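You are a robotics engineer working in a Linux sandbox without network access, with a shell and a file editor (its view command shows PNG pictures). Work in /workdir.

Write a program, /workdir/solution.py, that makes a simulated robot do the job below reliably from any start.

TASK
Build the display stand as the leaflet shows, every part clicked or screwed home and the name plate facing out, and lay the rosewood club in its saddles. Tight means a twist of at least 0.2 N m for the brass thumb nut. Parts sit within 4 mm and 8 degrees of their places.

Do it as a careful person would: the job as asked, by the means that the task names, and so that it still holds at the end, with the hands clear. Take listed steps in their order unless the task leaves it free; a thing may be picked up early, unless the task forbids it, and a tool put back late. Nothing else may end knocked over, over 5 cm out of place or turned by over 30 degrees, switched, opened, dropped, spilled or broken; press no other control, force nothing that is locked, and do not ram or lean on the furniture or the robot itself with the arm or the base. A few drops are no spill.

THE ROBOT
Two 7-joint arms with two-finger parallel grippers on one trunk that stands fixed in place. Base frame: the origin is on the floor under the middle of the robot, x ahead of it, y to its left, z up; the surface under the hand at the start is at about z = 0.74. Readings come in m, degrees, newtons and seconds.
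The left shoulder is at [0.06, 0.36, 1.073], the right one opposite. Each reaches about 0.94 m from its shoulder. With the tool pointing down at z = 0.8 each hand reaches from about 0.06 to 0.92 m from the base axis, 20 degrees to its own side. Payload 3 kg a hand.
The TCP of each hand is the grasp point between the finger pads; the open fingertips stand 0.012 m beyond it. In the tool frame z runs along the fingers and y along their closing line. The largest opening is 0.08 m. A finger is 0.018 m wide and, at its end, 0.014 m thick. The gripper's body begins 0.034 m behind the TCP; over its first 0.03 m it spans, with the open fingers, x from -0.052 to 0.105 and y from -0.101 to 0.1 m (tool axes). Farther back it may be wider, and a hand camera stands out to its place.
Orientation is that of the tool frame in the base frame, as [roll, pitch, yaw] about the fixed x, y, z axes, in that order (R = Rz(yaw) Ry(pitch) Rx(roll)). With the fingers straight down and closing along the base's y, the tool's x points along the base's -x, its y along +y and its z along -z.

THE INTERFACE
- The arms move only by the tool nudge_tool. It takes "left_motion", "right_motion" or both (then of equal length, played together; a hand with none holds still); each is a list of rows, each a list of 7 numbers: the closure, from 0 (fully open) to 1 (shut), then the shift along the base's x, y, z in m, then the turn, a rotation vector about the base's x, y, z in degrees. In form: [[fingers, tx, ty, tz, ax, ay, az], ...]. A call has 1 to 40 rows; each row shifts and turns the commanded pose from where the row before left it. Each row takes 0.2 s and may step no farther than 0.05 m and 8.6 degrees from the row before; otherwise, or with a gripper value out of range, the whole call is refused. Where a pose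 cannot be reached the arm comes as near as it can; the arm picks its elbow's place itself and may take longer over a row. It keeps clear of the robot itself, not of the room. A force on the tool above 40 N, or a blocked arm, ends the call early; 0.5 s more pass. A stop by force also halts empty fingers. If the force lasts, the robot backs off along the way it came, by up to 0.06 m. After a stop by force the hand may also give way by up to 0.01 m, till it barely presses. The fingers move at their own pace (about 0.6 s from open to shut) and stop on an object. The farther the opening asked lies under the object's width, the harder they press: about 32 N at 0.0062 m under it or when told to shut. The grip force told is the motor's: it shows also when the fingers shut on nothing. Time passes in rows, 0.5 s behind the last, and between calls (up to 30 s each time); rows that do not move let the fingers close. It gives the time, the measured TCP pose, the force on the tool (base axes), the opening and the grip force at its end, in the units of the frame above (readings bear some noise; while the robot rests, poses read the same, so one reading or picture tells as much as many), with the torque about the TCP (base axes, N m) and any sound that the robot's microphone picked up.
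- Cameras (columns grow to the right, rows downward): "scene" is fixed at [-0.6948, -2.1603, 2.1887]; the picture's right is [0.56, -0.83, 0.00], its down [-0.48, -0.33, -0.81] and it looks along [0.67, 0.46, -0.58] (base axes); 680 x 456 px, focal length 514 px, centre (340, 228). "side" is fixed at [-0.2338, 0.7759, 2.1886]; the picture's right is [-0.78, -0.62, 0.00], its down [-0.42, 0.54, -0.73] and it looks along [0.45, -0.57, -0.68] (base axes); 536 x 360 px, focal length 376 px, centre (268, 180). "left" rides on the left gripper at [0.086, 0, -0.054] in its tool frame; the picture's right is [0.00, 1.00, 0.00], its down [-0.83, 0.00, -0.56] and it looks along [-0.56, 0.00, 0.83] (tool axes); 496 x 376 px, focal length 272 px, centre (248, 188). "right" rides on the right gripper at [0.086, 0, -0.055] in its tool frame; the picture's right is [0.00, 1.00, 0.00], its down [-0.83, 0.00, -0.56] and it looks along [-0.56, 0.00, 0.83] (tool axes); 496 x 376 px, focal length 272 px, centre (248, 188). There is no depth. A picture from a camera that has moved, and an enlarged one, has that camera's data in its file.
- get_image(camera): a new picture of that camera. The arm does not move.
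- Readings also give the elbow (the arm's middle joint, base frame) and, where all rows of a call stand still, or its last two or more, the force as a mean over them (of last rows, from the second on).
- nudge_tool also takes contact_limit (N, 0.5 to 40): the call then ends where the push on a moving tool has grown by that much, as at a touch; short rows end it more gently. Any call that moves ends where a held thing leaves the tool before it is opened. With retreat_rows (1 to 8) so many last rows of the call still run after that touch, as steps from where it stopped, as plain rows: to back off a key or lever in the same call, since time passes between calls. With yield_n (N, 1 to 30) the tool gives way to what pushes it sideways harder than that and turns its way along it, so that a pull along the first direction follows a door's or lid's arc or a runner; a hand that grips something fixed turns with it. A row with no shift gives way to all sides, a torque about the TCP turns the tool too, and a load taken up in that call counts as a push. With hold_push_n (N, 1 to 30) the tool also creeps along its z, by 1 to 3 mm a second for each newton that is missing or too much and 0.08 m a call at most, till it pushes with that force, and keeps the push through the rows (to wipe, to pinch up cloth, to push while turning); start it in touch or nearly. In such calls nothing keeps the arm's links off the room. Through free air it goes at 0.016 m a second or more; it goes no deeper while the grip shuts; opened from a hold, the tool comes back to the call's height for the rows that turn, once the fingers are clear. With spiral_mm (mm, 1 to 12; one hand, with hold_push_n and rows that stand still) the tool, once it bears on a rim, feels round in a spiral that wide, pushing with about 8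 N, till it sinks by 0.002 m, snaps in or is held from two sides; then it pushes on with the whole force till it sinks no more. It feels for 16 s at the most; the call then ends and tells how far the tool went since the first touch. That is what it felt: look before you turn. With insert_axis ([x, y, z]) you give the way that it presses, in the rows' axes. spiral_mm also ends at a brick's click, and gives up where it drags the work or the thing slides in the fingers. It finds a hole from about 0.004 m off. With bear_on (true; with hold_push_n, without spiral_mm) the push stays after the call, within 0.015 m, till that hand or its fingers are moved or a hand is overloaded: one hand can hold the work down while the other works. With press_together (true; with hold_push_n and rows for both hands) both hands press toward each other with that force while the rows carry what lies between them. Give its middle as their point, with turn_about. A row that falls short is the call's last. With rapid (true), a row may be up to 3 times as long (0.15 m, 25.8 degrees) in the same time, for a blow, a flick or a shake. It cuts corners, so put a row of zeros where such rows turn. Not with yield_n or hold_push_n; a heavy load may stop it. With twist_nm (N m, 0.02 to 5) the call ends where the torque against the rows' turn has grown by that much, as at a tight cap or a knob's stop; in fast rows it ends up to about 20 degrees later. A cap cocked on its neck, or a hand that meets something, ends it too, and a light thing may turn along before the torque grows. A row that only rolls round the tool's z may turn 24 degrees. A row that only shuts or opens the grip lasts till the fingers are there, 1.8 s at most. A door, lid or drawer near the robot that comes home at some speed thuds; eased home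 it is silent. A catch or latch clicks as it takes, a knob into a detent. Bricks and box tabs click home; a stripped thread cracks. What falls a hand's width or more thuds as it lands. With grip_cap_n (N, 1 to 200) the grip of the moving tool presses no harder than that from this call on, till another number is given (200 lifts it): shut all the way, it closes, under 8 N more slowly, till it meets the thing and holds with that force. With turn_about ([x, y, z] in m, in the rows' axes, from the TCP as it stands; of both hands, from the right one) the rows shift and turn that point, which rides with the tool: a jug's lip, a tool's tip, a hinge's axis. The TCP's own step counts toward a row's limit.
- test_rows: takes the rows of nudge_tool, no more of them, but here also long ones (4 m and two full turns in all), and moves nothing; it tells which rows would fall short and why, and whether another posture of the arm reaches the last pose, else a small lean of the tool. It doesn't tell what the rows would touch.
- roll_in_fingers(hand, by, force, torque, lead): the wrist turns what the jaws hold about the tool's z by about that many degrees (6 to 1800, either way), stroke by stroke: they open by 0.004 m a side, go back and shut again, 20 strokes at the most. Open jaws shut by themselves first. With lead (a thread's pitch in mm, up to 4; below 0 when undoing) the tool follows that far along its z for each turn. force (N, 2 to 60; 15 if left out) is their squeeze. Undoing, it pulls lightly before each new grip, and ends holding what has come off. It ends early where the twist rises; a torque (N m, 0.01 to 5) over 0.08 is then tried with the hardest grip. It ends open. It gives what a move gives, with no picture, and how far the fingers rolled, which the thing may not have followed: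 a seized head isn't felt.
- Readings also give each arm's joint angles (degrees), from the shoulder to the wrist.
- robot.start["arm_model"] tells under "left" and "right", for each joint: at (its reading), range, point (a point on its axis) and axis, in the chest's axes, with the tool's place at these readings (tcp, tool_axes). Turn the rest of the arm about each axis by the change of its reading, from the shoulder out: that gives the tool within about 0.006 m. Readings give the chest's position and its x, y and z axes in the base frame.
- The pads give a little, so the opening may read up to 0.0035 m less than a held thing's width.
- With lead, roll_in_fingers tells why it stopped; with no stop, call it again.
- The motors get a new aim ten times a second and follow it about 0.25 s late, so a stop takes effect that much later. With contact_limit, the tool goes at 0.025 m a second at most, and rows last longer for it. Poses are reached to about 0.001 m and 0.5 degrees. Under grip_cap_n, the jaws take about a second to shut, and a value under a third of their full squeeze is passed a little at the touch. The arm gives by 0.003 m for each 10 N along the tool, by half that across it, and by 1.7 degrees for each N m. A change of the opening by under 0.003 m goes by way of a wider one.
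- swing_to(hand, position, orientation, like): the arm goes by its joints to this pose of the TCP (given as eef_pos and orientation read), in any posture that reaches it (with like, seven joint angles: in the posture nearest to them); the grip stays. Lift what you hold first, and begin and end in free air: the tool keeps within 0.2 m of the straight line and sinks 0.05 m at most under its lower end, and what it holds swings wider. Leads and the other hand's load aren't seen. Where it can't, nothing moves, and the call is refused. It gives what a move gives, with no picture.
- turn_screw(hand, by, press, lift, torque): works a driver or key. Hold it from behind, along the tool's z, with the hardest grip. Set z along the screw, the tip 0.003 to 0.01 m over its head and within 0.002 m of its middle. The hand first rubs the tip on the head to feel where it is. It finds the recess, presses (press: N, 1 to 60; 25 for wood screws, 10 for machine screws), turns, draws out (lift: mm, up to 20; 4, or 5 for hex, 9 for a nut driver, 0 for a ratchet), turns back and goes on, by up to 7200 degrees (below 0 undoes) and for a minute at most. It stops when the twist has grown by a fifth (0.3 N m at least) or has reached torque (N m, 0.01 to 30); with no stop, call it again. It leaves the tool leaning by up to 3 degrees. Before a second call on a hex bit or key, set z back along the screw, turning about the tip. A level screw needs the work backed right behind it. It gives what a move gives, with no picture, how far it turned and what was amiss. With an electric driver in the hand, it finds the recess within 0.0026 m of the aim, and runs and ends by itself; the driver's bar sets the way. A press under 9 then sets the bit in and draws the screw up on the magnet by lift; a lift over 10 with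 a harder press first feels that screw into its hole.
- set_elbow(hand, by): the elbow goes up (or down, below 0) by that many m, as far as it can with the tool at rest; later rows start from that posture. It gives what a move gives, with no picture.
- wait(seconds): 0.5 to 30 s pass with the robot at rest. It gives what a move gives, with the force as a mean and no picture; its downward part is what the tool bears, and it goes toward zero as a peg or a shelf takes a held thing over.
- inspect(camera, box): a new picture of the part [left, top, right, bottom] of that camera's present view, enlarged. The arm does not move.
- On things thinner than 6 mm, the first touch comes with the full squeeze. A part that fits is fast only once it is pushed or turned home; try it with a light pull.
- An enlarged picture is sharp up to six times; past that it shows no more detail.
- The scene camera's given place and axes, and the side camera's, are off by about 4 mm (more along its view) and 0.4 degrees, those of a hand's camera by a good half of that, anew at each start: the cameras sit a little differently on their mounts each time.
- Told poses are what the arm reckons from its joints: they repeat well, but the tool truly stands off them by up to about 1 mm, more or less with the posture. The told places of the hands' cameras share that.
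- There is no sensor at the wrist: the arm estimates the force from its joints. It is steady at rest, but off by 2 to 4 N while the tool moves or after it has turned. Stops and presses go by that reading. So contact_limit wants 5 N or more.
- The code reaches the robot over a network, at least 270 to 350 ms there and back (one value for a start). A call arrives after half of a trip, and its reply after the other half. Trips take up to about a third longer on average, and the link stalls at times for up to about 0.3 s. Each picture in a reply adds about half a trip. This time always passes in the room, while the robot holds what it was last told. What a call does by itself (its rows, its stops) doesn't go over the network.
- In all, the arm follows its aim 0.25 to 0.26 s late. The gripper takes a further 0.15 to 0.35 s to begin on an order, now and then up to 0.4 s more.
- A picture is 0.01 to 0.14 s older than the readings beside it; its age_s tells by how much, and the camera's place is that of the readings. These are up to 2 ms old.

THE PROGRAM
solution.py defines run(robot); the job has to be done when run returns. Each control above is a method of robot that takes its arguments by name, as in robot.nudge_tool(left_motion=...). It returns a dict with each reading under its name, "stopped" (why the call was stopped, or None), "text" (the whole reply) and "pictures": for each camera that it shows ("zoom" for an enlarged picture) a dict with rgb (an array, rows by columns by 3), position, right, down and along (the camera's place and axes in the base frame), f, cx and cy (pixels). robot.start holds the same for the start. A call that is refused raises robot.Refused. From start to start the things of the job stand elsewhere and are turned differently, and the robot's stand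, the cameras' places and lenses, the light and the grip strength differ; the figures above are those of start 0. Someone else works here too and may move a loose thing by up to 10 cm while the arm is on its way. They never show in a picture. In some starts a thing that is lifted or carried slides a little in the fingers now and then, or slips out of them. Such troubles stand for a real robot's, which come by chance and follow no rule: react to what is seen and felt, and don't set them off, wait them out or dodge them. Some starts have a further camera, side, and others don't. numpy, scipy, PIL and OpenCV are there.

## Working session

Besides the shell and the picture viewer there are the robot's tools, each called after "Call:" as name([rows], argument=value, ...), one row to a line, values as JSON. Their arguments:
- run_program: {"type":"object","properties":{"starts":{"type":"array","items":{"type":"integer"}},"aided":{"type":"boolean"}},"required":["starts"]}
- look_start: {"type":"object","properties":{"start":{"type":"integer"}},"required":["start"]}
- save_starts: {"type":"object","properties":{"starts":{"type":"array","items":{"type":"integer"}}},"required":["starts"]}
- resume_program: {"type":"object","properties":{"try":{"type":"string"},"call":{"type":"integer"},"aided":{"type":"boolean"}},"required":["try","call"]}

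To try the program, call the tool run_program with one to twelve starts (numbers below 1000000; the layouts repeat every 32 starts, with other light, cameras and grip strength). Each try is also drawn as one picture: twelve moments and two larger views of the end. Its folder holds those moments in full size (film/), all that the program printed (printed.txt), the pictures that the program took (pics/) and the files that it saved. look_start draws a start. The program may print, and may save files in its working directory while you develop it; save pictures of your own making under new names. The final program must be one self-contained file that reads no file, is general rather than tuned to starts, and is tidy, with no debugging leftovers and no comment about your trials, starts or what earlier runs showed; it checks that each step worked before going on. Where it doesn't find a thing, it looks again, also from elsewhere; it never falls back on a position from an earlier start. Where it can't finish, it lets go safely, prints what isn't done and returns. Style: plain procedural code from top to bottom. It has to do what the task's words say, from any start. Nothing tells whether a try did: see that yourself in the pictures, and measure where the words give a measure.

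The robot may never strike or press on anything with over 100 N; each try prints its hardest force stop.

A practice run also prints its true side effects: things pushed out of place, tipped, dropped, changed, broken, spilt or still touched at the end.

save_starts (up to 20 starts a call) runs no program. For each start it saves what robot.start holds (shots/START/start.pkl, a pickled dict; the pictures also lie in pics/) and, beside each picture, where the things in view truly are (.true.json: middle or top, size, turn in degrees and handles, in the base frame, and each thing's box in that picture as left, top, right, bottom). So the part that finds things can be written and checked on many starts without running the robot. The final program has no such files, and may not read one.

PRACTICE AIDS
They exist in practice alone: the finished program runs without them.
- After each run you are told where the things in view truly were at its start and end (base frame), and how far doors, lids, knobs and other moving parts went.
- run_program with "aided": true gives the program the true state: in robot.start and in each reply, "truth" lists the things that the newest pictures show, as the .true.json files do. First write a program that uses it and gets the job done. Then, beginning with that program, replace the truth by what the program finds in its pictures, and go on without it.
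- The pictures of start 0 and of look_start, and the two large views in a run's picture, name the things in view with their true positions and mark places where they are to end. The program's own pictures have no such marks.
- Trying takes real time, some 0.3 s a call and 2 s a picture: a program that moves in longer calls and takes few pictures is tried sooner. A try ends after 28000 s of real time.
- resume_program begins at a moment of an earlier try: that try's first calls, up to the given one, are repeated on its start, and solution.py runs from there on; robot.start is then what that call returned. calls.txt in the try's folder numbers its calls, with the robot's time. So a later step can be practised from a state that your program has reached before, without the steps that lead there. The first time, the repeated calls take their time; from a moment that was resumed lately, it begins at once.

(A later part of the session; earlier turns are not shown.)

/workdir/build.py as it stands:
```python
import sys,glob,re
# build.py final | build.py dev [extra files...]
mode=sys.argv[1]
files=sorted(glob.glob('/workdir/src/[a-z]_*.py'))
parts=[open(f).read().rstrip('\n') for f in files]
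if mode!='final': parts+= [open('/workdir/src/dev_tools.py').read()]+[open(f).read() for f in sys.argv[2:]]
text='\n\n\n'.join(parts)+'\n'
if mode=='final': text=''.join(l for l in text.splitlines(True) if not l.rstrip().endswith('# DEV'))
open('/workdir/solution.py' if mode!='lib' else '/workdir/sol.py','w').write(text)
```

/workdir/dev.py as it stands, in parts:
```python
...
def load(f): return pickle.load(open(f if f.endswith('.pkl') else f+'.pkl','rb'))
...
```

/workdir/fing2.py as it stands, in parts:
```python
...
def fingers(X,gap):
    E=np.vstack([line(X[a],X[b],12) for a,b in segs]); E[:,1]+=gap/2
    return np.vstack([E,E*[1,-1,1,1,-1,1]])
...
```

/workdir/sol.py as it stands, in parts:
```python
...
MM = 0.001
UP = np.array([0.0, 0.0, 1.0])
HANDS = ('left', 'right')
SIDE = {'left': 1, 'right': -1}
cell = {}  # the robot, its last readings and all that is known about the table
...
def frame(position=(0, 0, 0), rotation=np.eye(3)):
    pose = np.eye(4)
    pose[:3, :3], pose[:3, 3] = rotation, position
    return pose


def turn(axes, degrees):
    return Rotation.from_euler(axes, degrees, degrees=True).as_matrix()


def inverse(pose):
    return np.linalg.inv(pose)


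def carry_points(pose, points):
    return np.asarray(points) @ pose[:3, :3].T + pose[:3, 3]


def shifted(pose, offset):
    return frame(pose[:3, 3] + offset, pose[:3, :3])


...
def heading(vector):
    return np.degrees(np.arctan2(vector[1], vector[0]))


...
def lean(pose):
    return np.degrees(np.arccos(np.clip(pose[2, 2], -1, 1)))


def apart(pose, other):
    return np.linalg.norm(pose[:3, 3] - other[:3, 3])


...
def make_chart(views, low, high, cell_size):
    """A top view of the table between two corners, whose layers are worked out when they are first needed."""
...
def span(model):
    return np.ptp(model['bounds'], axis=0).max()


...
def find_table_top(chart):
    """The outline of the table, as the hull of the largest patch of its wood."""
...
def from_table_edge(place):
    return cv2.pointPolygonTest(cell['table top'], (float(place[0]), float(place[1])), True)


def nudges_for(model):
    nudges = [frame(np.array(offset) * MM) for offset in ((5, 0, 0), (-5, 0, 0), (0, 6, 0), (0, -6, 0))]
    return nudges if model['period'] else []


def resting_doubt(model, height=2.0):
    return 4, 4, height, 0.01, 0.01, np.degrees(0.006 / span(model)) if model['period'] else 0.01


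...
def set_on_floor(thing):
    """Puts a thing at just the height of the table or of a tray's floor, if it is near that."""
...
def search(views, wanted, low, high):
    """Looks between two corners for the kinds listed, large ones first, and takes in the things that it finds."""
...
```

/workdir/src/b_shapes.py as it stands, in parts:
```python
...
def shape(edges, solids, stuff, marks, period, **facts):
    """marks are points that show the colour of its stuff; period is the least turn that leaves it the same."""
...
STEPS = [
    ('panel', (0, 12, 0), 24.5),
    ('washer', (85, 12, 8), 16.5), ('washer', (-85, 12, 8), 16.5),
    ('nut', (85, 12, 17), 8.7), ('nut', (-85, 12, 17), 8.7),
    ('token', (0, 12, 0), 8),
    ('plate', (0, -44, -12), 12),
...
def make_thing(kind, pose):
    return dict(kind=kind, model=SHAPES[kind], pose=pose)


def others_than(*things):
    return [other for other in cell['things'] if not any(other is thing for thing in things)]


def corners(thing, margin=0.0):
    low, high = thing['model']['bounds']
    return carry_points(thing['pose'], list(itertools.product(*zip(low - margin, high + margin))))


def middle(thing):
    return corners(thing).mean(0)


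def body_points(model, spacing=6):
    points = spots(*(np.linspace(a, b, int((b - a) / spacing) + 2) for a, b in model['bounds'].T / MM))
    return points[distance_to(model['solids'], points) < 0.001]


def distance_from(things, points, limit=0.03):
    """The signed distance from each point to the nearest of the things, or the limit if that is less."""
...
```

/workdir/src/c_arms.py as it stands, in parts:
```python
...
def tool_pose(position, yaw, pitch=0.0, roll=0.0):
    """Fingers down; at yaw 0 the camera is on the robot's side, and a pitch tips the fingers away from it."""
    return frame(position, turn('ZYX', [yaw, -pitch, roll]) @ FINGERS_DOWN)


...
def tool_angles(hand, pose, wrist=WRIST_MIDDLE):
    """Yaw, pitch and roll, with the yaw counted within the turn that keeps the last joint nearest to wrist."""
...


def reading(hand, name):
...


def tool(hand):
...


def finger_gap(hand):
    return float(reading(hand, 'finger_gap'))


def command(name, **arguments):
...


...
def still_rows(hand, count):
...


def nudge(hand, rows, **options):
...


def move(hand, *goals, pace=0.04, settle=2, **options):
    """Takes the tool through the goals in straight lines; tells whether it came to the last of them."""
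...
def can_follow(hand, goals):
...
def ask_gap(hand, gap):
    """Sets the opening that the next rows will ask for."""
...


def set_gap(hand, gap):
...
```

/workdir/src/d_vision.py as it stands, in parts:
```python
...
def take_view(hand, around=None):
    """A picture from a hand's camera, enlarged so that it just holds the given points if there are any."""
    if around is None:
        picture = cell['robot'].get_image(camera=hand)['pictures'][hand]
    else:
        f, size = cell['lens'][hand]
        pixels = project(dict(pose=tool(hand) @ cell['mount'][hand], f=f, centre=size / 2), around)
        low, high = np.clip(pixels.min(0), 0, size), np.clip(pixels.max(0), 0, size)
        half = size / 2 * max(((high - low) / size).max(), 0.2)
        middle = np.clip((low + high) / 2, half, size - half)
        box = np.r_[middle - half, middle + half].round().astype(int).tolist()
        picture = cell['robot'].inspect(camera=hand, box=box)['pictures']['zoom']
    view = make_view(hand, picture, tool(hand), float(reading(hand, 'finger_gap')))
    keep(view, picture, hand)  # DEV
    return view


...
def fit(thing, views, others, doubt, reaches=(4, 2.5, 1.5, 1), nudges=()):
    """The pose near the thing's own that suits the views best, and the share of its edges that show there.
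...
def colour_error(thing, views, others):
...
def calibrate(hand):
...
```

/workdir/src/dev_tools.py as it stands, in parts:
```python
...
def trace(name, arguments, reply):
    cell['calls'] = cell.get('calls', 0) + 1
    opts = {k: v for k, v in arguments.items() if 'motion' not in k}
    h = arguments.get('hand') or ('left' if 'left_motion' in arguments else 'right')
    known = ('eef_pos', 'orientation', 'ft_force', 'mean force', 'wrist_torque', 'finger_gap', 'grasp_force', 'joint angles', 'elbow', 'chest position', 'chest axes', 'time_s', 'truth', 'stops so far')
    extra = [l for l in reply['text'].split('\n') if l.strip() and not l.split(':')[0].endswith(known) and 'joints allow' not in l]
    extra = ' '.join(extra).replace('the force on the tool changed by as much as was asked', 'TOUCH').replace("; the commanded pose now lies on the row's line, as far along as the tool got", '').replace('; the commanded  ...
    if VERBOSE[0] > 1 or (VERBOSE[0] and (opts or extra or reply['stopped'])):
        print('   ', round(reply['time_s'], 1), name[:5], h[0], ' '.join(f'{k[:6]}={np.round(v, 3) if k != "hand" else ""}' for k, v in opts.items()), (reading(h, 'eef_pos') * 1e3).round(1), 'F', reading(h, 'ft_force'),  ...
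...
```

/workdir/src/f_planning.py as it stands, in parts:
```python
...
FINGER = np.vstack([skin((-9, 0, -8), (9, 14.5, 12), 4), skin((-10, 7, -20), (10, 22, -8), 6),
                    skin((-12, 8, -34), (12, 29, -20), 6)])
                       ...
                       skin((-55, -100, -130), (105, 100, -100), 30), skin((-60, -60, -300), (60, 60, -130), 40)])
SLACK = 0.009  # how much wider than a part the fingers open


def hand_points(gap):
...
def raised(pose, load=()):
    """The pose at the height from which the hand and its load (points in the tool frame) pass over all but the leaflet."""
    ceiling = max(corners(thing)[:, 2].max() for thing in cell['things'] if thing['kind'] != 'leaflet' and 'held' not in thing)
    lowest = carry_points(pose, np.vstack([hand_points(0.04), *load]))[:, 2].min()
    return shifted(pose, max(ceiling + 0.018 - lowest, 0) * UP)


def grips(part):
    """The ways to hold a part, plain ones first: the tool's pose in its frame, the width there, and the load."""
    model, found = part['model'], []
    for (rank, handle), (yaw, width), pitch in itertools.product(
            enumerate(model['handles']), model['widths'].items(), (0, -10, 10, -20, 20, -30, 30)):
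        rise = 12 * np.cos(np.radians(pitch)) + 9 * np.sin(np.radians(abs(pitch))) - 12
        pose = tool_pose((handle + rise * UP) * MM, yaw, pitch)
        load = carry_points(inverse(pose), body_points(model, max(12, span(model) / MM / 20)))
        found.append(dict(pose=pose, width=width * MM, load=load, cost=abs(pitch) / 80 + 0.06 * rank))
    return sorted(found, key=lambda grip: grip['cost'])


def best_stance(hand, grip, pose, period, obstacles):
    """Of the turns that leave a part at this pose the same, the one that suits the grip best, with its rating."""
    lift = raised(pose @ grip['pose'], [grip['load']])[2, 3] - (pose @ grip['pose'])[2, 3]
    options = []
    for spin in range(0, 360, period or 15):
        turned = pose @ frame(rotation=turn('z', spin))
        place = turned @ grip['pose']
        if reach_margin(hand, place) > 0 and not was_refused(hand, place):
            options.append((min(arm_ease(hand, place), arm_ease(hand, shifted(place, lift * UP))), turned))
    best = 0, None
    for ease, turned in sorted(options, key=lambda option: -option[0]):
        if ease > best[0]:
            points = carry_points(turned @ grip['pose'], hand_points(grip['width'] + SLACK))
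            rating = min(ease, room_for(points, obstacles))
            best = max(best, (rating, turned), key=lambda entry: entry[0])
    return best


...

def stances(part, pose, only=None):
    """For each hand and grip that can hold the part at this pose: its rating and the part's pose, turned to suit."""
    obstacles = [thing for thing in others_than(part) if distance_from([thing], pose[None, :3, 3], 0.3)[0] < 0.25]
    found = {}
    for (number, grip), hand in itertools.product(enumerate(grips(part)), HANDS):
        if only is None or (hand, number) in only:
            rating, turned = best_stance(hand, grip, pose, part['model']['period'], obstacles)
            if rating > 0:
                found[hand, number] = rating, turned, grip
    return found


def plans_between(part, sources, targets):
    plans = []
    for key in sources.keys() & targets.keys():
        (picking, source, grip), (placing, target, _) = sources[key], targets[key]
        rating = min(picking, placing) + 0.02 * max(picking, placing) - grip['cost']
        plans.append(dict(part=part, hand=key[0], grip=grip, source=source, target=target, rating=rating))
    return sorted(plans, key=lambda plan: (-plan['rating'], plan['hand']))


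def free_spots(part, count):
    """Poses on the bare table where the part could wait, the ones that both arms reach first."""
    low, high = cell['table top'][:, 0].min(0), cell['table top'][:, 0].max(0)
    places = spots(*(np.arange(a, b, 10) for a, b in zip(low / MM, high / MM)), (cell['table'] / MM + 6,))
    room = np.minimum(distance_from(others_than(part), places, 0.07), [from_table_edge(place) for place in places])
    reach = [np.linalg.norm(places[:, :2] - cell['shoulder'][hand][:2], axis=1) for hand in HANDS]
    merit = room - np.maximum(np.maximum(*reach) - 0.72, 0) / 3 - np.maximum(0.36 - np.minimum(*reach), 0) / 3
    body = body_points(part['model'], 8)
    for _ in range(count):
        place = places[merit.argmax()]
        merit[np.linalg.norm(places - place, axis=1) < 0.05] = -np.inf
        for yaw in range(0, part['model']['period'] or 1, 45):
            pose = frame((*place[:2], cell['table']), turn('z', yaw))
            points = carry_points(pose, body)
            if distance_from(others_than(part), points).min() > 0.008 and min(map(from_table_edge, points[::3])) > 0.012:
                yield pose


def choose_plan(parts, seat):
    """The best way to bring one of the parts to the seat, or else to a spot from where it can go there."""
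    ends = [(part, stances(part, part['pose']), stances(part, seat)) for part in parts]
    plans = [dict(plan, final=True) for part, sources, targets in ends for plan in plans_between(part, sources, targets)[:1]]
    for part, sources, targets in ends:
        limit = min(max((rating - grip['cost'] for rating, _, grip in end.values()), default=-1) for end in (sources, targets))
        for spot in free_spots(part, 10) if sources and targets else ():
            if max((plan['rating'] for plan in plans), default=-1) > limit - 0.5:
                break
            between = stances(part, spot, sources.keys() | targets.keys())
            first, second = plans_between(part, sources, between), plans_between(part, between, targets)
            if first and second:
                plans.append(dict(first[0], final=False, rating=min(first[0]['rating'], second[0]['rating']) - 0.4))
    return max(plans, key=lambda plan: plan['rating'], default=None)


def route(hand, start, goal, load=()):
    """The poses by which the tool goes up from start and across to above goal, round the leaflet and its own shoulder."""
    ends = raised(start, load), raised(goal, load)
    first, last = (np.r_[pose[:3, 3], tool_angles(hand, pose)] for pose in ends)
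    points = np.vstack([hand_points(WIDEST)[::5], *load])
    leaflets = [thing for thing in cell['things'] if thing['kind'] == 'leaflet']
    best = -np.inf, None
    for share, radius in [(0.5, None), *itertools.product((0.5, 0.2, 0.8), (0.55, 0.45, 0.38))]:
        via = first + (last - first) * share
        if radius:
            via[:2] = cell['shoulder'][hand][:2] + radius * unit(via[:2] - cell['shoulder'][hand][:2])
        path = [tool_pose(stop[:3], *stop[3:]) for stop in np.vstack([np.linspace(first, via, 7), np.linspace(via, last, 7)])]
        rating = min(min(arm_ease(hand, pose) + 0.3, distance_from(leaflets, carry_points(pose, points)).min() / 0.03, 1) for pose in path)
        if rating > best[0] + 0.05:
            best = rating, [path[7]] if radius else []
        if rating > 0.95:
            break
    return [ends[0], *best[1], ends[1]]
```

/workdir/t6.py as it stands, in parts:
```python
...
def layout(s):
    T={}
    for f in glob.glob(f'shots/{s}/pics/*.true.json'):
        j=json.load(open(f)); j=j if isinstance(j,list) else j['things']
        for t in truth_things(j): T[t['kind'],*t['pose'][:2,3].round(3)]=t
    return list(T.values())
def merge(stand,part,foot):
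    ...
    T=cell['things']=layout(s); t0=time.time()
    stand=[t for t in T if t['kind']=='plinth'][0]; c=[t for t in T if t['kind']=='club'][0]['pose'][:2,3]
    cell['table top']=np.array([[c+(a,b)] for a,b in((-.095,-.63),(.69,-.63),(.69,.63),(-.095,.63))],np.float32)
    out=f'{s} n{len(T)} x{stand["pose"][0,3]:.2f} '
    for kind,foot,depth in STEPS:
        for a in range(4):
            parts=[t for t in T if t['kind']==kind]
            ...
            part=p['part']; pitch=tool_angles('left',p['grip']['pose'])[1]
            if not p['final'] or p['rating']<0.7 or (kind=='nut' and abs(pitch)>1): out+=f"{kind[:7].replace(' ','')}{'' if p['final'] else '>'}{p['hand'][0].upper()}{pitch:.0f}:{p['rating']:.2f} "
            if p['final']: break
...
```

View /workdir/m.png

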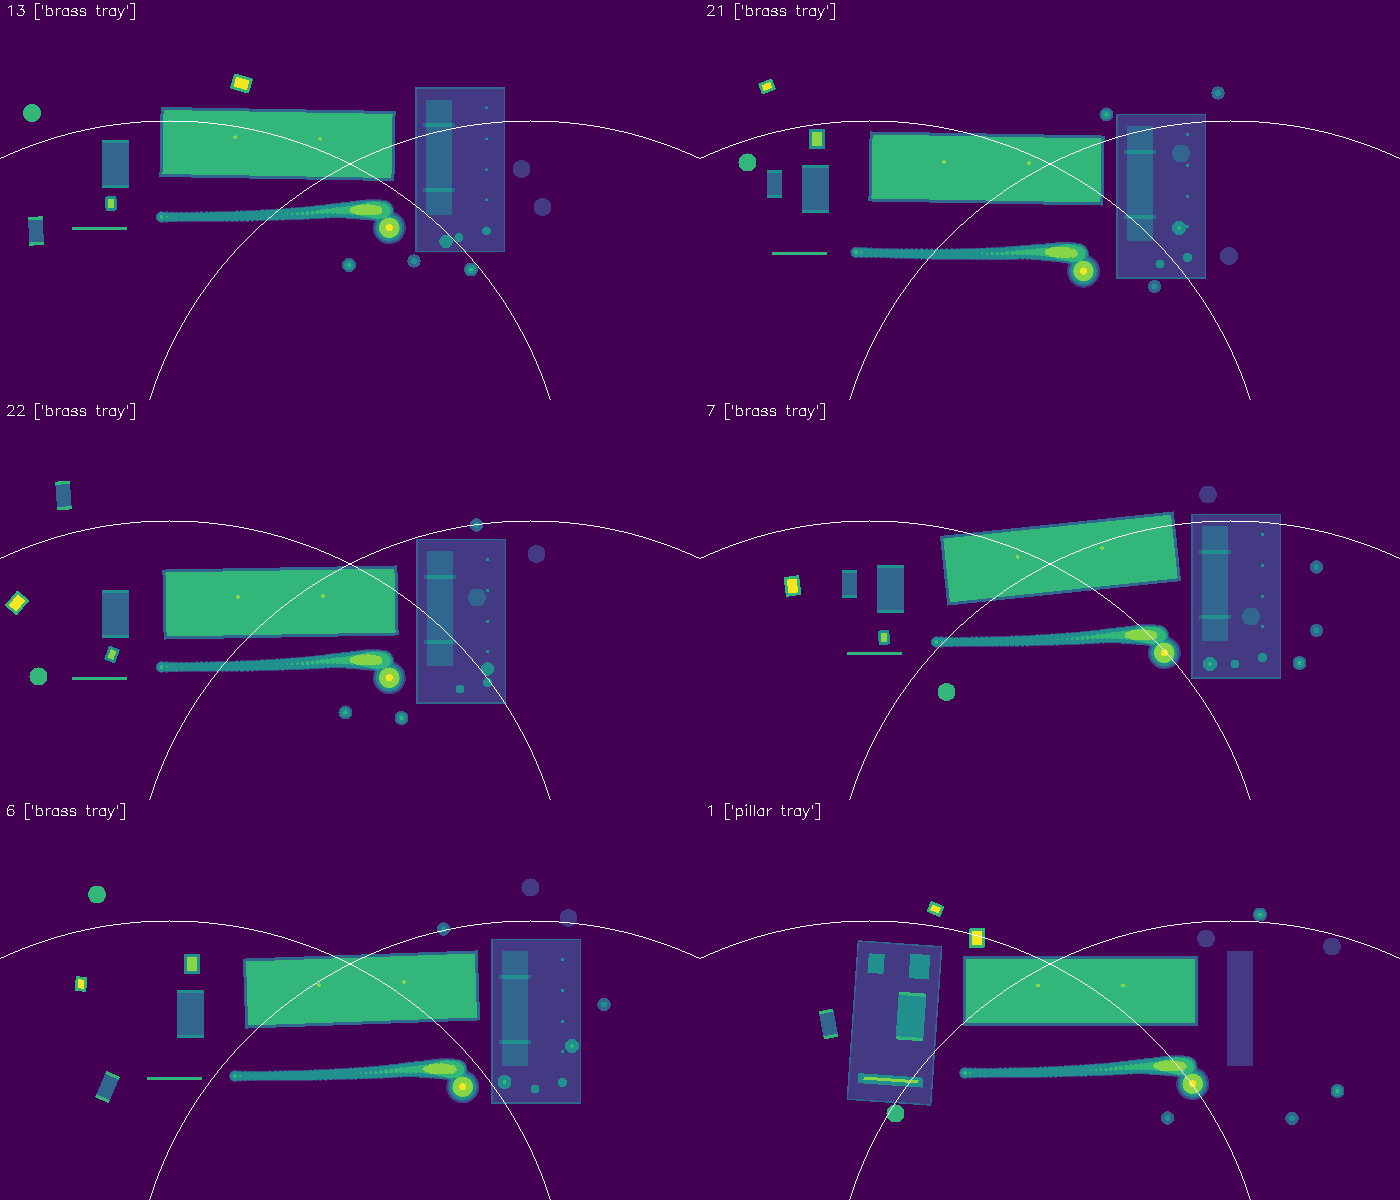

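```bash
cd /workdir; python - <<'E'
s=open('src/f_planning.py').read()
a=s.index('def grips('); b=s.index('def best_stance')
s=s[:a]+'''def grips(part):
    """The ways to hold a part, plain ones first: the tool's pose in its frame, the width there, and the load."""
    model, found = part['model'], []
    tilts = [(pitch, 0) for pitch in range(-50, 51, 10)]
    tilts += list(itertools.product((-20, 0, 20), (-16, -8, 8, 16))) if part['kind'] == 'club' else []
    body = body_points(model, max(12, span(model) / MM / 20))
    for (rank, handle), (yaw, width), (pitch, roll) in itertools.product(
            enumerate(model['handles']), model['widths'].items(), tilts):
        pose = tool_pose(np.array(handle) * MM, yaw, pitch, roll)
        tips = carry_points(pose, hand_points(width * MM + SLACK)[:2 * len(FINGER)])
        pose = shifted(pose, (pose[2, 3] - 0.012 - tips[:, 2].min()) * UP)
        found.append(dict(pose=pose, width=width * MM, load=carry_points(inverse(pose), body),
                          cost=(abs(pitch) + 2 * abs(roll)) / 50 + 0.06 * rank))
    return sorted(found, key=lambda grip: grip['cost'])


'''+s[b:]
s=s.replace('''    plans = [dict(plan, final=True)''','''    for part, _, targets in ends:
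        upright = [key for key, (rating, _, grip) in targets.items() if grip['cost'] == 0 and rating > 0.15]
        for key in set(targets) - set(upright) if part['kind'] == 'nut' and upright else ():
            del targets[key]
    plans = [dict(plan, final=True)''')
s=s.replace("> limit - 0.5:","> limit - 0.45:").replace("second[0]['rating']) - 0.4))","second[0]['rating']) - 0.35))")
s=s.replace("default=-1) for end","default=-9) for end").replace("for plan in plans), default=-1)","for plan in plans), default=-9)")
open('src/f_planning.py','w').write(s)
s=open('t6.py').read()
s=s.replace("    return list(T.values())","""    T=list(T.values()); P=[t for t in T if t['kind']=='plinth'][0]['pose']
    if not any(t['kind']=='leaflet' for t in T): T.append(make_thing('leaflet',frame((P[0,3]+0.246,P[1,3],0.74),turn('z',-90))))
    return T""").replace("p['rating']<0.7","p['rating']<0.5").replace("    stand=[t","    stand=[t").replace("for kind,foot,depth in STEPS:","for kind,foot,depth in STEPS:\n        if not any(t['kind']==kind for t in T): continue")
open('t6.py','w').write(s)
E
python build.py lib; export OMP_NUM_THREADS=1 OPENBLAS_NUM_THREADS=1; (timeout 550 python t6.py 0 16 > o1.txt 2>&1 &) ; timeout 550 python t6.py 16 32; sleep 20; cat o1.txt
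```

```text
16 n17 x0.66 washerR-30:0.27 stoutpL-50:-0.06  7
17 n17 x0.67 stoutpL30:0.08 largesL10:0.46  8
18 n17 x0.62  8
19 n17 x0.65 washerR20:-0.01 largesL10:0.45  8
20 n15 x0.59 washerR-0:0.12  5
21 n17 x0.76 panel>R-0:-0.03 panelL-0:0.42 washer>R-0:0.66 nutL-0:0.45 nut>R-40:-0.22 concho>R-30:-0.10 slimpiL-50:-0.82  9
22 n17 x0.70 panel>R-0:0.65 washer>R-0:0.66 nutR-0:0.44 nut>R10:0.42 smallsL-40:-0.71  8
23 n17 x0.67 nutR-0:0.02 stoutp>L-0:0.64 larges>L-0:0.45  9
24 n17 x0.73 nut>R10:0.44 stoutp>L-0:0.65 larges>L-0:0.25  8
25 n17 x0.72 washerR10:0.41 nut>R-0:0.67 stoutp>L-0:0.65 larges>L-0:0.41  7
26 n17 x0.66 nut>R-0:0.48  8
27 n17 x0.67 washer>R-0:0.54 stoutpL30:-0.01  9
28 n17 x0.75 washerR-30:-0.10 washerR-30:-0.34 nut>R10:0.47 stoutp>L-0:0.65 larges>L-0:0.58  7
29 n17 x0.72 washer>R-0:0.67 nut>R-0:0.67  8
30 n17 x0.60  7
31 n17 x0.52  8
0 n17 x0.69 washerR10:-0.08 nut>L10:0.46 nutR-0:0.01 stoutp>L-0:0.64 larges>L-0:0.45  15
1 n17 x0.72 slimpiL20:0.47 stoutp>L10:0.45 larges>L-0:-0.03 largesR-10:0.32  10
2 n17 x0.59 washerL-40:-0.02  9
3 n17 x0.70 nut>L10:0.44 stoutp>L-0:0.65 largesL20:0.20  8
4 n17 x0.66 smallsL-30:0.20  5
5 n17 x0.73 washer>R-0:0.63 nut>R-0:0.64 stoutp>L-0:0.65 largesL20:0.24  10
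6 n17 x0.72 washerR-40:-0.28 nut>R10:0.28 tokenL-40:-0.12 stoutp>L-0:0.65 larges>L-0:0.05 largesR-0:0.40  9
7 n17 x0.78 panelR-20:-0.10 washerR-30:-0.01 nutR-0:0.36 nut>R-0:0.15 stoutp>L-0:0.65 larges>L-0:0.65 clubR-0:0.47  9
8 n17 x0.61  6
9 n17 x0.66  5
10 n17 x0.72 washerR20:0.41 nut>R-0:0.30 smallsL20:0.04  7
11 n17 x0.68 washer>R10:0.43 nutL-0:0.32 concho>R-0:0.67  11
12 n17 x0.71 nut>R10:0.39 stoutp>L-0:0.65 larges>L-0:0.59  9
13 n17 x0.81 **panel NONE([24],13)** washer>R-0:0.26 washer>R-0:0.47 nutL20:0.60 nutL-0:0.02 tokenL-40:0.02 stoutp>L-40:-0.90 largesL30:0.20 clubL-0:0.11  10
14 n16 x0.60  6
15 n17 x0.60  5
```

```bash
cd /workdir; python - <<'E'
s=open('src/f_planning.py').read()
s=s.replace("cost=(abs(pitch) + 2 * abs(roll)) / 50 + 0.06 * rank))","tilted=bool(pitch or roll), cost=(pitch / 42) ** 2 + (roll / 25) ** 2 + 0.06 * rank))")
a=s.index('def stances('); b=s.index('def free_spots')
s=s[:a]+'''def stances(part, pose, only=None):
    """For each hand and grip that can hold the part at this pose: the cost, and the part's pose turned to suit."""
    obstacles = [thing for thing in others_than(part) if distance_from([thing], pose[None, :3, 3], 0.3)[0] < 0.25]
    found = {}
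    for (number, grip), hand in itertools.product(enumerate(grips(part)), HANDS):
        if only is None or (hand, number) in only:
            rating, turned = best_stance(hand, grip, pose, part['model']['period'], obstacles)
            if rating > 0:
                found[hand, number] = dict(cost=2 * (1 - rating) ** 2 + grip['cost'] / 2, pose=turned, grip=grip)
    return found


def best_move(part, sources, targets):
    plans = [dict(part=part, hand=key[0], grip=sources[key]['grip'], source=sources[key]['pose'], target=targets[key]['pose'],
                  cost=sources[key]['cost'] + targets[key]['cost']) for key in sources if key in targets]
    return min(plans, key=lambda plan: plan['cost'], default=dict(cost=np.inf))


'''+s[b:]
a=s.index('def choose_plan('); b=s.index('def route')
s=s[:a]+'''def choose_plan(parts, seat):
    """The best way to bring one of the parts to the seat, or else to a spot from where it can go there."""
    best = dict(cost=np.inf)
    for part in parts:
        sources, targets = stances(part, part['pose']), stances(part, seat)
        for target in targets.values():
            target['cost'] += target['grip']['cost'] + 3 * (part['kind'] == 'nut' and target['grip']['tilted'])
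        best = min(best, dict(best_move(part, sources, targets), final=True), key=lambda plan: plan['cost'])
        least = sum(min((stance['cost'] for stance in end.values()), default=np.inf) for end in (sources, targets))
        for spot in free_spots(part, 14):
            if best['cost'] <= least + DETOUR + 0.1:
                break
            between = stances(part, spot, sources.keys() | targets.keys())
            first = best_move(part, sources, between)
            cost = first['cost'] + DETOUR + best_move(part, between, targets)['cost']
            best = min(best, dict(first, final=False, cost=cost), key=lambda plan: plan['cost'])
    return best if best['cost'] < np.inf else None


'''+s[b:]
s=s.replace("SLACK = 0.009  # how much wider than a part the fingers open\n","SLACK = 0.009  # how much wider than a part the fingers open\nDETOUR = 0.4  # the cost of setting a part down on the way\n")
open('src/f_planning.py','w').write(s)
s=open('t6.py').read()
s=s.replace("p['rating']<0.5","p['cost']>0.5").replace("p['rating']","p['cost']")
open('t6.py','w').write(s)
E
python build.py lib; cat > t7.py <<'E'
from t6 import *
cell.update(table=0.74,refused=[],shoulder={h:np.array((0.06,0.36*SIDE[h],1.073)) for h in HANDS})
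T=cell['things']=layout(13)
stand=[t for t in T if t['kind']=='plinth'][0]; c=[t for t in T if t['kind']=='club'][0]['pose'][:2,3]
cell['table top']=np.array([[c+(a,b)] for a,b in((-.095,-.63),(.69,-.63),(.69,.63),(-.095,.63))],np.float32)
part=[t for t in T if t['kind']=='panel'][0]
for sp in free_spots(part,14): print(sp[:2,3],heading(sp[:3,0]),{h:len([k for k in stances(part,sp) if k[0]==h]) for h in HANDS})
print(c)
E
python t7.py
```

```text
[0.613 0.16 ] 89.99999999999999 {'left': 0, 'right': 0}
[0.613 0.22 ] 89.99999999999999 {'left': 0, 'right': 0}
[0.613 0.27 ] 89.99999999999999 {'left': 0, 'right': 0}
[0.658 0.14 ]
```

```bash
cd /workdir; python - <<'E'
s=open('src/f_planning.py').read()
s=s.replace("[from_table_edge(place) for place in places])","[1.6 * from_table_edge(place) for place in places])").replace("np.arange(a, b, 10)","np.arange(a, b, 7)")
s=s.replace("min(map(from_table_edge, points[::3])) > 0.012","min(map(from_table_edge, points[::3])) > 0.004")
open('src/f_planning.py','w').write(s)
E
python build.py lib; python t7.py;  export OMP_NUM_THREADS=1 OPENBLAS_NUM_THREADS=1; (timeout 550 python t6.py 0 16 > o1.txt 2>&1 &) ; timeout 550 python t6.py 16 32; sleep 30; cat o1.txt
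```

```text
[0.598 0.182] 89.99999999999999 {'left': 19, 'right': 12}
[0.598 0.238] 89.99999999999999 {'left': 21, 'right': 6}
[0.598 0.294] 89.99999999999999 {'left': 21, 'right': 1}
[0.658 0.14 ]
16 n17 x0.66 washer>R20:0.63 stoutp>L-40:1.55  28
17 n17 x0.67 stoutp>L-30:1.12 largesL-10:0.51  16
18 n17 x0.62  8
19 n17 x0.65 washerR20:1.24 largesL-10:0.55  7
20 n15 x0.59 washerR-20:1.17  14
21 n17 x0.76 panel>R-0:0.40 washer>R-0:0.40 nutL-0:0.97 nut>R-40:1.32 concho>R-30:0.97 slimpi>L-50:3.09  27
22 n17 x0.70 washer>R-0:0.40 nut>R-10:0.46 nut>L20:0.64 smalls>L-40:2.91  38
23 n17 x0.67 nut>R-20:1.48 stoutp>L-0:0.40 larges>L-0:0.40  24
24 n17 x0.73 nut>R10:0.46 stoutp>L-0:0.40 larges>L-0:0.40  10
25 n17 x0.72 nut>R-0:0.40 stoutp>L-0:0.40 larges>L-0:0.54  10
26 n17 x0.66 nut>R-0:0.47  11
27 n17 x0.67 washer>R-0:0.44 stoutp>L-30:1.24  19
28 n17 x0.75 washer>R-30:1.45 washer>R-30:2.06 nut>R10:0.46 stoutp>L-0:0.40 larges>L-0:0.40  26
29 n17 x0.72 washer>R-0:0.40 nut>R-0:0.40  11
30 n17 x0.60  9
31 n17 x0.52  9
0 n17 x0.69 washerR20:1.52 nut>L10:0.46 nut>R-40:2.00 stoutp>L-0:0.40 larges>L-0:0.40  43
1 n17 x0.72 stoutp>L10:0.46 larges>L-0:0.64  9
2 n17 x0.59 washer>R-40:1.42  16
3 n17 x0.70 nut>R10:0.46 stoutp>L-0:0.40 larges>L-0:0.63  8
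4 n17 x0.66 smalls>L-30:1.02  17
5 n17 x0.73 washer>R-0:0.40 nut>R-0:0.40 stoutp>L-0:0.40 larges>L-0:0.63  10
6 n17 x0.72 washer>R-40:1.82 nut>R10:0.53 token>L-40:1.54 stoutp>L-0:0.40 larges>L-0:0.40  20
7 n17 x0.78 panel>R-0:1.40 panelL20:1.00 washerR-30:1.40 nutR-0:0.86 nut>R-0:0.94 nutL-0:0.54 stoutp>L-0:0.40 larges>L-0:0.40  18
8 n17 x0.61  5
9 n17 x0.66  7
10 n17 x0.72 washer>R10:0.46 nut>R10:0.51 smallsL-20:1.12  12
11 n17 x0.68 washer>R10:0.46 nut>R20:0.67 concho>R-0:0.40  25
12 n17 x0.71 nut>R10:0.47 stoutp>L-0:0.40 larges>L-0:0.40  9
13 n17 x0.81 panel>R-0:1.43 panelL-0:1.03 washer>R-0:0.85 washer>R-0:0.51 nutL20:3.45 nut>R20:1.44 token>L-40:1.50 stoutp>L-40:2.85 larges>L-0:0.85 clubL-0:0.97  29
14 n16 x0.60  7
15 n17 x0.60  7
```

```bash
cd /workdir; python - <<'E'
s=open('src/f_planning.py').read()
s=s.replace("""    ceiling = max(corners(thing)[:, 2].max() for thing in cell['things'] if thing['kind'] != 'leaflet' and 'held' not in thing)
""","""    tops = [corners(thing)[:, 2].max() for thing in cell['things'] if thing['kind'] != 'leaflet' and 'held' not in thing]
    ceiling = max(tops + [cell['table'] + 0.08])
""")
open('src/f_planning.py','w').write(s)
s=open('src/d_vision.py').read()
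s=s.replace("float(reading(hand, 'finger_gap'))","finger_gap(hand)")
open('src/d_vision.py','w').write(s)
E
cat > src/g_looking.py <<'E'
# ---------------------------------------------------------------- getting about, and looking

FIXTURES = ['plinth', 'leaflet', 'brass tray', 'pillar tray']


def things_of(kind):
    return [thing for thing in cell['things'] if thing['kind'] == kind]


def load_of(hand):
    return [carry_points(thing['held'], body_points(thing['model'], 12))
            for thing in cell['things'] if 'held' in thing and thing['hand'] == hand]


def park(hand):
    """Takes an arm out of the other's way, and brings its elbow back on top."""
    rest = tool_pose((0.36, 0.6 * SIDE[hand], 1.02), 0)
    if apart(tool(hand), rest) > 0.02:
        move(hand, *route(hand, tool(hand), rest, load_of(hand)), pace=0.049, settle=0)
    if np.abs(reading(hand, 'joint angles')[[2, 4]]).max() > 25 or apart(tool(hand), rest) > 0.02:
        try:
            command('swing_to', hand=hand, position=rest[:3, 3].tolist(), orientation=[180, 0, 180],
                    like=[-39, -15, 0, 140, 0, 55, -39])
        except cell['robot'].Refused as refusal:
            print('    refused', refusal)  # DEV
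            move(hand, rest)


def make_way_for(hand):
    park(HANDS[1 - HANDS.index(hand)])


def travel(hand, goal):
    """Takes the tool to above the goal."""
    make_way_for(hand)
    return move(hand, *route(hand, tool(hand), goal, load_of(hand)))


def lookouts(rows):
    """The hands and poses from which the table is surveyed, for rows of x and pitch."""
    return [(hand, tool_pose((x, y * SIDE[hand], cell['table'] + 0.23), 0, pitch)) for hand in HANDS
            for number, (x, pitch) in enumerate(rows) for y in (0.54, 0.32, 0.1)[::1 - 2 * (number % 2)]]


NEAR_ROWS = (0.42, -22), (0.56, -15)


def far_row():
    return (min(cell['stand']['pose'][0, 3] + 0.11, 0.76), -5),


def tour(stops):
    views = []
    for hand, pose in stops:
        travel(hand, pose)
        views.append(take_view(hand))
    return views


def table_corners():
    return cell['table top'][:, 0].min(0) - 0.02, cell['table top'][:, 0].max(0) + 0.02


def survey():
    """Sets up both cameras and finds all things of the job; tells whether the plinth was among them."""
    for hand in HANDS:
        park(hand)
    views = []
    for hand in HANDS:
        stops = [stop for stop in lookouts(NEAR_ROWS) if stop[0] == hand]
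        for _, pose in stops[1:4]:
            travel(hand, pose)
            if calibrate(hand) > 0.8:
                break
        views += tour(stops)
    for rows in ((0.62, 0),), ((0.5, -5), (0.62, -15)), ():
        cell['table top'] = find_table_top(make_chart(views, (0.1, -1), (1.3, 1), 0.004))
        if search(views, ['plinth'], *table_corners()) or not rows:
            break
        views += tour(lookouts(rows))
    if not things_of('plinth'):
        return False
    cell['stand'] = things_of('plinth')[0]
    views += tour(lookouts(far_row())[::-1])
    cell['table top'] = find_table_top(make_chart(views, (0.1, -1), (1.3, 1), 0.004))
    search(views, FIXTURES[1:] + [kind for kind, _, _ in STEPS], *table_corners())
    cell['table'] = cell['table'] + np.median([min(thing['pose'][2, 3] - cell['table'] - np.array(thing['model']['floors']) * MM, key=abs)
                                               for thing in cell['things']])
    for thing in cell['things']:
        set_on_floor(thing)
    report()  # DEV
    return True


def look_for(kind, place=None):
    """Surveys the table for a thing that has gone astray: first round its last place, then all over."""
    stops = lookouts(NEAR_ROWS + far_row())
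    rounds = [(stops, *table_corners())]
    if place is not None:
        near = sorted(range(len(stops)), key=lambda number: np.linalg.norm(stops[number][1][:2, 3] - place[:2]))[:5]
        rounds.insert(0, ([stops[number] for number in sorted(near)], place[:2] - 0.2, place[:2] + 0.2))
    for stops, low, high in rounds:
        found = search(tour(stops), [kind], low, high)
        print('    look_for', kind, place, [(thing['pose'][:3, 3], thing['note']) for thing in found])  # DEV
        if found:
            set_on_floor(found[0])
            return found[0]
    return None


def lose(part, place):
    cell['things'] = others_than(part)
    look_for(part['kind'], place)


def still_there(hand, part):
    """Takes a close picture of a part at rest and corrects its pose; tells whether it is in the picture."""
    views, others = [take_view(hand, corners(part, 0.012))], others_than(part)
    pose, share = fit(part, views, others, resting_doubt(part['model'], 0.3), (5, 3, 1.5, 1), nudges_for(part['model']))
    rating = share - 0.3 * colour_error(dict(part, pose=pose), views, others)
    note('look', part, pose, share, rating, views)  # DEV
    if rating > 0.25:
        part['pose'] = pose
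    return rating > 0.25


def sight_stand(hand, views):
    """Corrects the pose of the stand; tells whether it is in the pictures."""
    stand = cell['stand']
    level = frame((*stand['pose'][:2, 3], cell['table'] + 0.024), turn('z', heading(stand['pose'][:3, 0])))
    pose, share = fit(dict(stand, pose=level), views, others_than(stand), (5, 5, 0.7, 0.2, 0.2, 1.5), (7, 4, 2.5, 1.5, 1))
    note('stand', stand, pose, share, share, views)  # DEV
    if share > 0.3:
        stand['pose'] = pose
    return share > 0.3


def sight_held(hand, part, view):
    """Corrects the pose of a part in the fingers."""
    part['pose'] = tool(hand) @ part['held']
    spin = 1 if part['model']['period'] else 0.01
    pose, share = fit(part, [view], others_than(part), (2, 2, 0.7, 1, 1, spin), (4, 2.5, 1.5, 1, 0.7))
    note('held', part, pose, share, share, [view])  # DEV
    if share > 0.25:
        part['pose'], part['held'] = pose, inverse(tool(hand)) @ pose
E
cat > src/h_steps.py <<'E'
# ---------------------------------------------------------------- handling the parts

def holds(hand, width):
    return max(width - 0.006, 0.002) < finger_gap(hand) < width + 0.004


def clear_of(hand, part, pose):
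    """The tool's pose, raised till the fingertips are just above the part."""
    tips = carry_points(pose, FINGER + (0, finger_gap(hand) / 2, 0))[:, 2].min()
    top = corners(part)[:, 2].max() if part['kind'] != 'club' else pose[2, 3] + 0.02
    return shifted(pose, max(top + 0.006 - tips, 0.012) * UP)


def refuse(hand, place):
    cell['refused'].append((hand, place))
    return False


def can_carry_out(plan):
    """Tests the arm's whole way, and bars the stance where it would fall short."""
    hand, grip = plan['hand'], plan['grip']
    source, target = plan['source'] @ grip['pose'], plan['target'] @ grip['pose']
    way = route(hand, tool(hand), source) + [source]
    if not can_follow(hand, way):
        return refuse(hand, source)
    return can_follow(hand, way + route(hand, source, target, [grip['load']]) + [target]) or refuse(hand, target)


def workable_plan(kind, seat):
    for attempt in range(25):
        plan = choose_plan(things_of(kind), seat)
        if plan is None:
            return None
        make_way_for(plan['hand'])
        if np.abs(reading(plan['hand'], 'joint angles')[2]) > 45 or attempt == 3:
            park(plan['hand'])
        if can_carry_out(plan):
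            return plan
    return None


def pick_up(plan):
    """Looks at the part from afar and from close by, grips it and lifts it; tells whether it is in the hand."""
    hand, part, grip = plan['hand'], plan['part'], plan['grip']
    spin, planned = inverse(part['pose']) @ plan['source'], plan['source'] @ grip['pose']
    ask_gap(hand, grip['width'] + SLACK)
    if not travel(hand, planned):
        return refuse(hand, planned)
    for close in (False, True):
        if not still_there(hand, part):
            lose(part, middle(part))
            return False
        place = part['pose'] @ spin @ grip['pose']
        if apart(place, planned) > 0.005:
            return False
        if not close and not move(hand, clear_of(hand, part, place), pace=0.005, contact_limit=8):
            return refuse(hand, planned)
    move(hand, place, pace=0.003, contact_limit=6)
    if apart(tool(hand), place) > 0.0025:
        return refuse(hand, planned)
    set_gap(hand, 0)
    if not holds(hand, grip['width']):
        set_gap(hand, max(finger_gap(hand), grip['width']) + SLACK)
        return refuse(hand, planned)
    part.update(hand=hand, held=inverse(tool(hand)) @ part['pose'] @ spin)
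    move(hand, shifted(tool(hand), 0.025 * UP), pace=0.008, settle=0)
    return in_hand(plan)


def in_hand(plan):
    """Tells whether the part is still held, and goes looking for it if it has slipped out."""
    hand, part = plan['hand'], plan['part']
    if 'held' in part and not holds(hand, plan['grip']['width']):
        print('    SLIPPED', part['kind'], tool(hand)[:3, 3], finger_gap(hand))  # DEV
        del part['held']
        lose(part, tool(hand)[:3, 3])
    return 'held' in part


def carry_to(plan, pose):
    """Carries the part to above a pose; tells whether it has come there."""
    for _ in range(2):
        arrived = travel(plan['hand'], pose @ inverse(plan['part']['held']))
        if not in_hand(plan) or arrived:
            break
    return arrived and 'held' in plan['part']


def let_go(plan):
    hand, part = plan['hand'], plan['part']
    part['pose'] = tool(hand) @ part.pop('held')
    set_gap(hand, plan['grip']['width'] + SLACK)
    move(hand, clear_of(hand, part, tool(hand)), pace=0.008)


def lower(hand, goal):
    """Lowers the tool gently till it meets something; gives its height above the goal."""
    move(hand, shifted(goal, -0.004 * UP), pace=0.002, settle=0, contact_limit=6)
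    return tool(hand)[2, 3] - goal[2, 3]


def set_aside(plan):
    """Stands the part on the table: where the plan has it wait, or else wherever there is room."""
    hand, part = plan['hand'], plan['part']
    more = (best_stance(hand, plan['grip'], spot, part['model']['period'], others_than(part))[1] for spot in free_spots(part, 20))
    for spot in itertools.chain([] if plan['final'] else [plan['target']], more):
        if spot is not None and carry_to(plan, spot):
            sight_held(hand, part, take_view(hand, carry_points(tool(hand) @ part['held'] @ inverse(part['pose']), corners(part, 0.008))))
            goal = spot @ inverse(part['held'])
            if move(hand, shifted(goal, 0.008 * UP), pace=0.005, contact_limit=6) and lower(hand, goal) < 0.003 and in_hand(plan):
                let_go(plan)
                part['pose'] = frame((*part['pose'][:2, 3], cell['table']), turn('z', heading(part['pose'][:3, 0])))
        if not in_hand(plan):
            return


def screw_tight(hand):
    """Runs the nut down its stud; tells whether it has come tight."""
    for _ in range(5):
        reply = command('roll_in_fingers', hand=hand, by=1800, force=20, torque=0.3, lead=1.5)
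        if 'twist' in reply['text']:
            return True
    return False


def bring_home(plan, seat, depth):
    """Sights the held part over its seat (given in the stand's frame), and pushes or screws it home."""
    hand, part, stand = plan['hand'], plan['part'], cell['stand']
    if not carry_to(plan, stand['pose'] @ seat):
        return False
    view = take_view(hand)
    sight_held(hand, part, view)
    if not sight_stand(hand, [view]):
        return False
    for _ in range(3):
        move(hand, shifted(stand['pose'] @ seat @ inverse(part['held']), (depth + 0.007) * UP), pace=0.01)
        if not in_hand(plan):
            return False
        part['pose'] = tool(hand) @ part['held']
        around = np.vstack([corners(part, 0.006), corners(dict(part, pose=stand['pose'] @ seat), 0.006)])
        views = [take_view(hand), take_view(hand, around)]
        sight_held(hand, part, views[1])
        sight_stand(hand, views)
        goal = stand['pose'] @ seat @ inverse(part['held'])
        move(hand, shifted(goal, (depth + 0.003) * UP), pace=0.003)
        height = lower(hand, shifted(goal, depth * UP) if part['kind'] == 'nut' else goal)
        print('    lowered', round(height * 1e3, 1), ((tool(hand) - goal)[:3, 3] * 1e3).round(1))  # DEV
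        if not in_hand(plan):
            return False
        if part['kind'] == 'nut':
            if height < 0.0025:
                return screw_tight(hand)
            continue
        if height > 0.003 and part['kind'] != 'club':
            nudge(hand, still_rows(hand, 3), hold_push_n=8, spiral_mm=3, insert_axis=[0, 0, -1])
        if tool(hand)[2, 3] - goal[2, 3] < 0.004:
            if part['kind'] != 'club':
                move(hand, shifted(tool(hand), -0.01 * UP), pace=0.002, settle=0, contact_limit=14)
            print('    pressed', ((tool(hand) - goal)[:3, 3] * 1e3).round(1))  # DEV
            return in_hand(plan)
    return False


def is_seated(hand, part, seat):
    """Looks at a part that has been let go, and tells whether it sits in its seat."""
    stand = cell['stand']
    sight_stand(hand, [take_view(hand)])
    part['pose'] = stand['pose'] @ seat
    views, spin = [take_view(hand, corners(part, 0.012))], 3 if part['model']['period'] else 0.01
    part['pose'], share = fit(part, views, others_than(part), (3, 3, 2, 2, 2, spin), (5, 3, 1.5, 1))
    error = inverse(stand['pose'] @ seat) @ part['pose']
    note('seated', dict(part, pose=stand['pose'] @ seat), part['pose'], share, share, views)  # DEV
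    return share > 0.25 and np.linalg.norm(error[:3, 3]) < 0.003 and lean(error) < 5


def join_stand(part, foot):
    """From now on the part counts as a piece of the stand."""
    stand, pieces = cell['stand']['model'], part['model']
    edges, solids = (np.c_[rows[:, :3] + foot, rows[:, 3:]] for rows in (pieces['edges'], pieces['solids']))
    cell['stand']['model'] = shape([stand['edges'], edges], np.vstack([stand['solids'], solids]),
                                   stand['stuff'], stand['marks'], 360, floors=stand['floors'])
    cell['things'] = others_than(part)


def mount(kind, foot, depth):
    """Carries out one step of the leaflet; tells whether the part is in its place."""
    cell['refused'] = []
    for _ in range(12):
        if not things_of(kind) and not look_for(kind):
            return False
        plan = workable_plan(kind, cell['stand']['pose'] @ frame(foot))
        if plan is None:
            return False
        seat = inverse(cell['stand']['pose']) @ plan['target']
        print('  plan', plan['hand'], 'final' if plan['final'] else 'stage', round(plan['cost'], 2), plan['source'][:3, 3], tool_angles(plan['hand'], plan['source'] @ plan['grip']['pose']).round(), plan['target'][:3, 3], tool_angles(plan['hand'], plan['target'] @ plan['grip']['pose']).round(), reading(plan['hand'], 'joint angles'))  # DEV
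        if not pick_up(plan):
            continue
        if plan['final'] and bring_home(plan, seat, depth):
            let_go(plan)
            if is_seated(plan['hand'], plan['part'], seat):
                join_stand(plan['part'], foot)
                return True
        elif 'held' in plan['part']:
            set_aside(plan)
    return False


def run(robot):
    cell.update(robot=robot, reading=robot.start, things=[], refused=[], clicks=0, table=0.74, mount={}, lens={},
                closure={hand: 0.0 for hand in HANDS},
                shoulder={hand: np.array(robot.start['chest position']) + (0.06, 0.36 * SIDE[hand], 0) for hand in HANDS})
    left = list(STEPS)
    if survey():
        while left:
            kind, foot, depth = left[0]
            print('STEP', kind, foot, cell['reading']['time_s'])  # DEV
            if not mount(kind, np.array(foot) * MM, depth * MM):
                break
            del left[0]
    for hand in HANDS:
        park(hand)
    print('Not done: ' + ', '.join(kind for kind, _, _ in left) if left else 'The stand is built and the club is on it.')
E
cat >> src/dev_tools.py <<'E'
def report():
    print('table', cell['table'], 'top', table_corners())
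    for t in cell['things']: print('   ', t['kind'], (t['pose'][:3, 3] * 1e3).round(1), round(heading(t['pose'][:3, 0]), 1), t.get('note', ())[:2])
def note(what, thing, pose, share, rating, views):
    d = inverse(thing['pose']) @ pose
    print(f"      {what} {thing['kind']} v{views[-1].get('n')} share {share:.2f} rating {rating:.2f} moved", (d[:3, 3] * 1e3).round(1), Rotation.from_matrix(d[:3, :3]).as_rotvec(degrees=True).round(1))
    pickle.dump(dict(what=what, thing=thing, pose=pose, share=share, views=[v.get('n') for v in views], others=[o for o in cell['things'] if o['kind'] != thing['kind'] or apart(o['pose'], thing['pose']) > 0.02], table=cell['table']), open(f"n{views[-1].get('n'):03d}_{what}.pkl", 'wb'))
E
sed -i "s/if VERBOSE\[0\] > 1 or (VERBOSE\[0\] and (opts or extra or reply\['stopped'\])):/if VERBOSE[0] > 1 or (VERBOSE[0] and (extra or reply['stopped'])):/" src/dev_tools.py
python build.py dev && python -c "import solution"; grep -n "heard" runs/010_start31/printed.txt | head -3 | cut -c1-400
```

```text
194:    655.4 nudge r hold_p=8 spiral=3 [471.1  56.3 779.1] F [-1.1  2.3  1.8] gap 26.3 | left_mean force: [0.34, -0.65, -1.61] right_mean force: [-0.9, 0.48, 6.46] the right tool went since the first touch: [-0.0009, -0.0013, -0.0096] heard: snap stopped in row 3 (right hand): it sank and bears again, or is held from two sides
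216:    696.3 nudge l hold_p=8 spiral=3 [525.2 122.6 807.3] F [-2.5 -0.4  0.2] gap 29.4 | left_mean force: [-2.53, 1.18, 5.24] right_mean force: [0.27, 0.92, 1.33] the left tool went since the first touch: [-0.0019, 0.0013, -0.0109] heard: snap stopped in row 3 (left hand): it sank and bears again, or is held from two sides
260:    781.4 nudge l hold_p=8 spiral=3 [525.4 121.8 831.6] F [ 1.7 -2.2  0.8] gap 57.7 | left_mean force: [-0.18, 0.01, 5.97] right_mean force: [0.52, 0.23, 1.1] the left tool went since the first touch: [-0.0007, 0.0007, -0.0068] heard: snap stopped in row 3 (left hand): it sank and bears again, or is held from two sides
```

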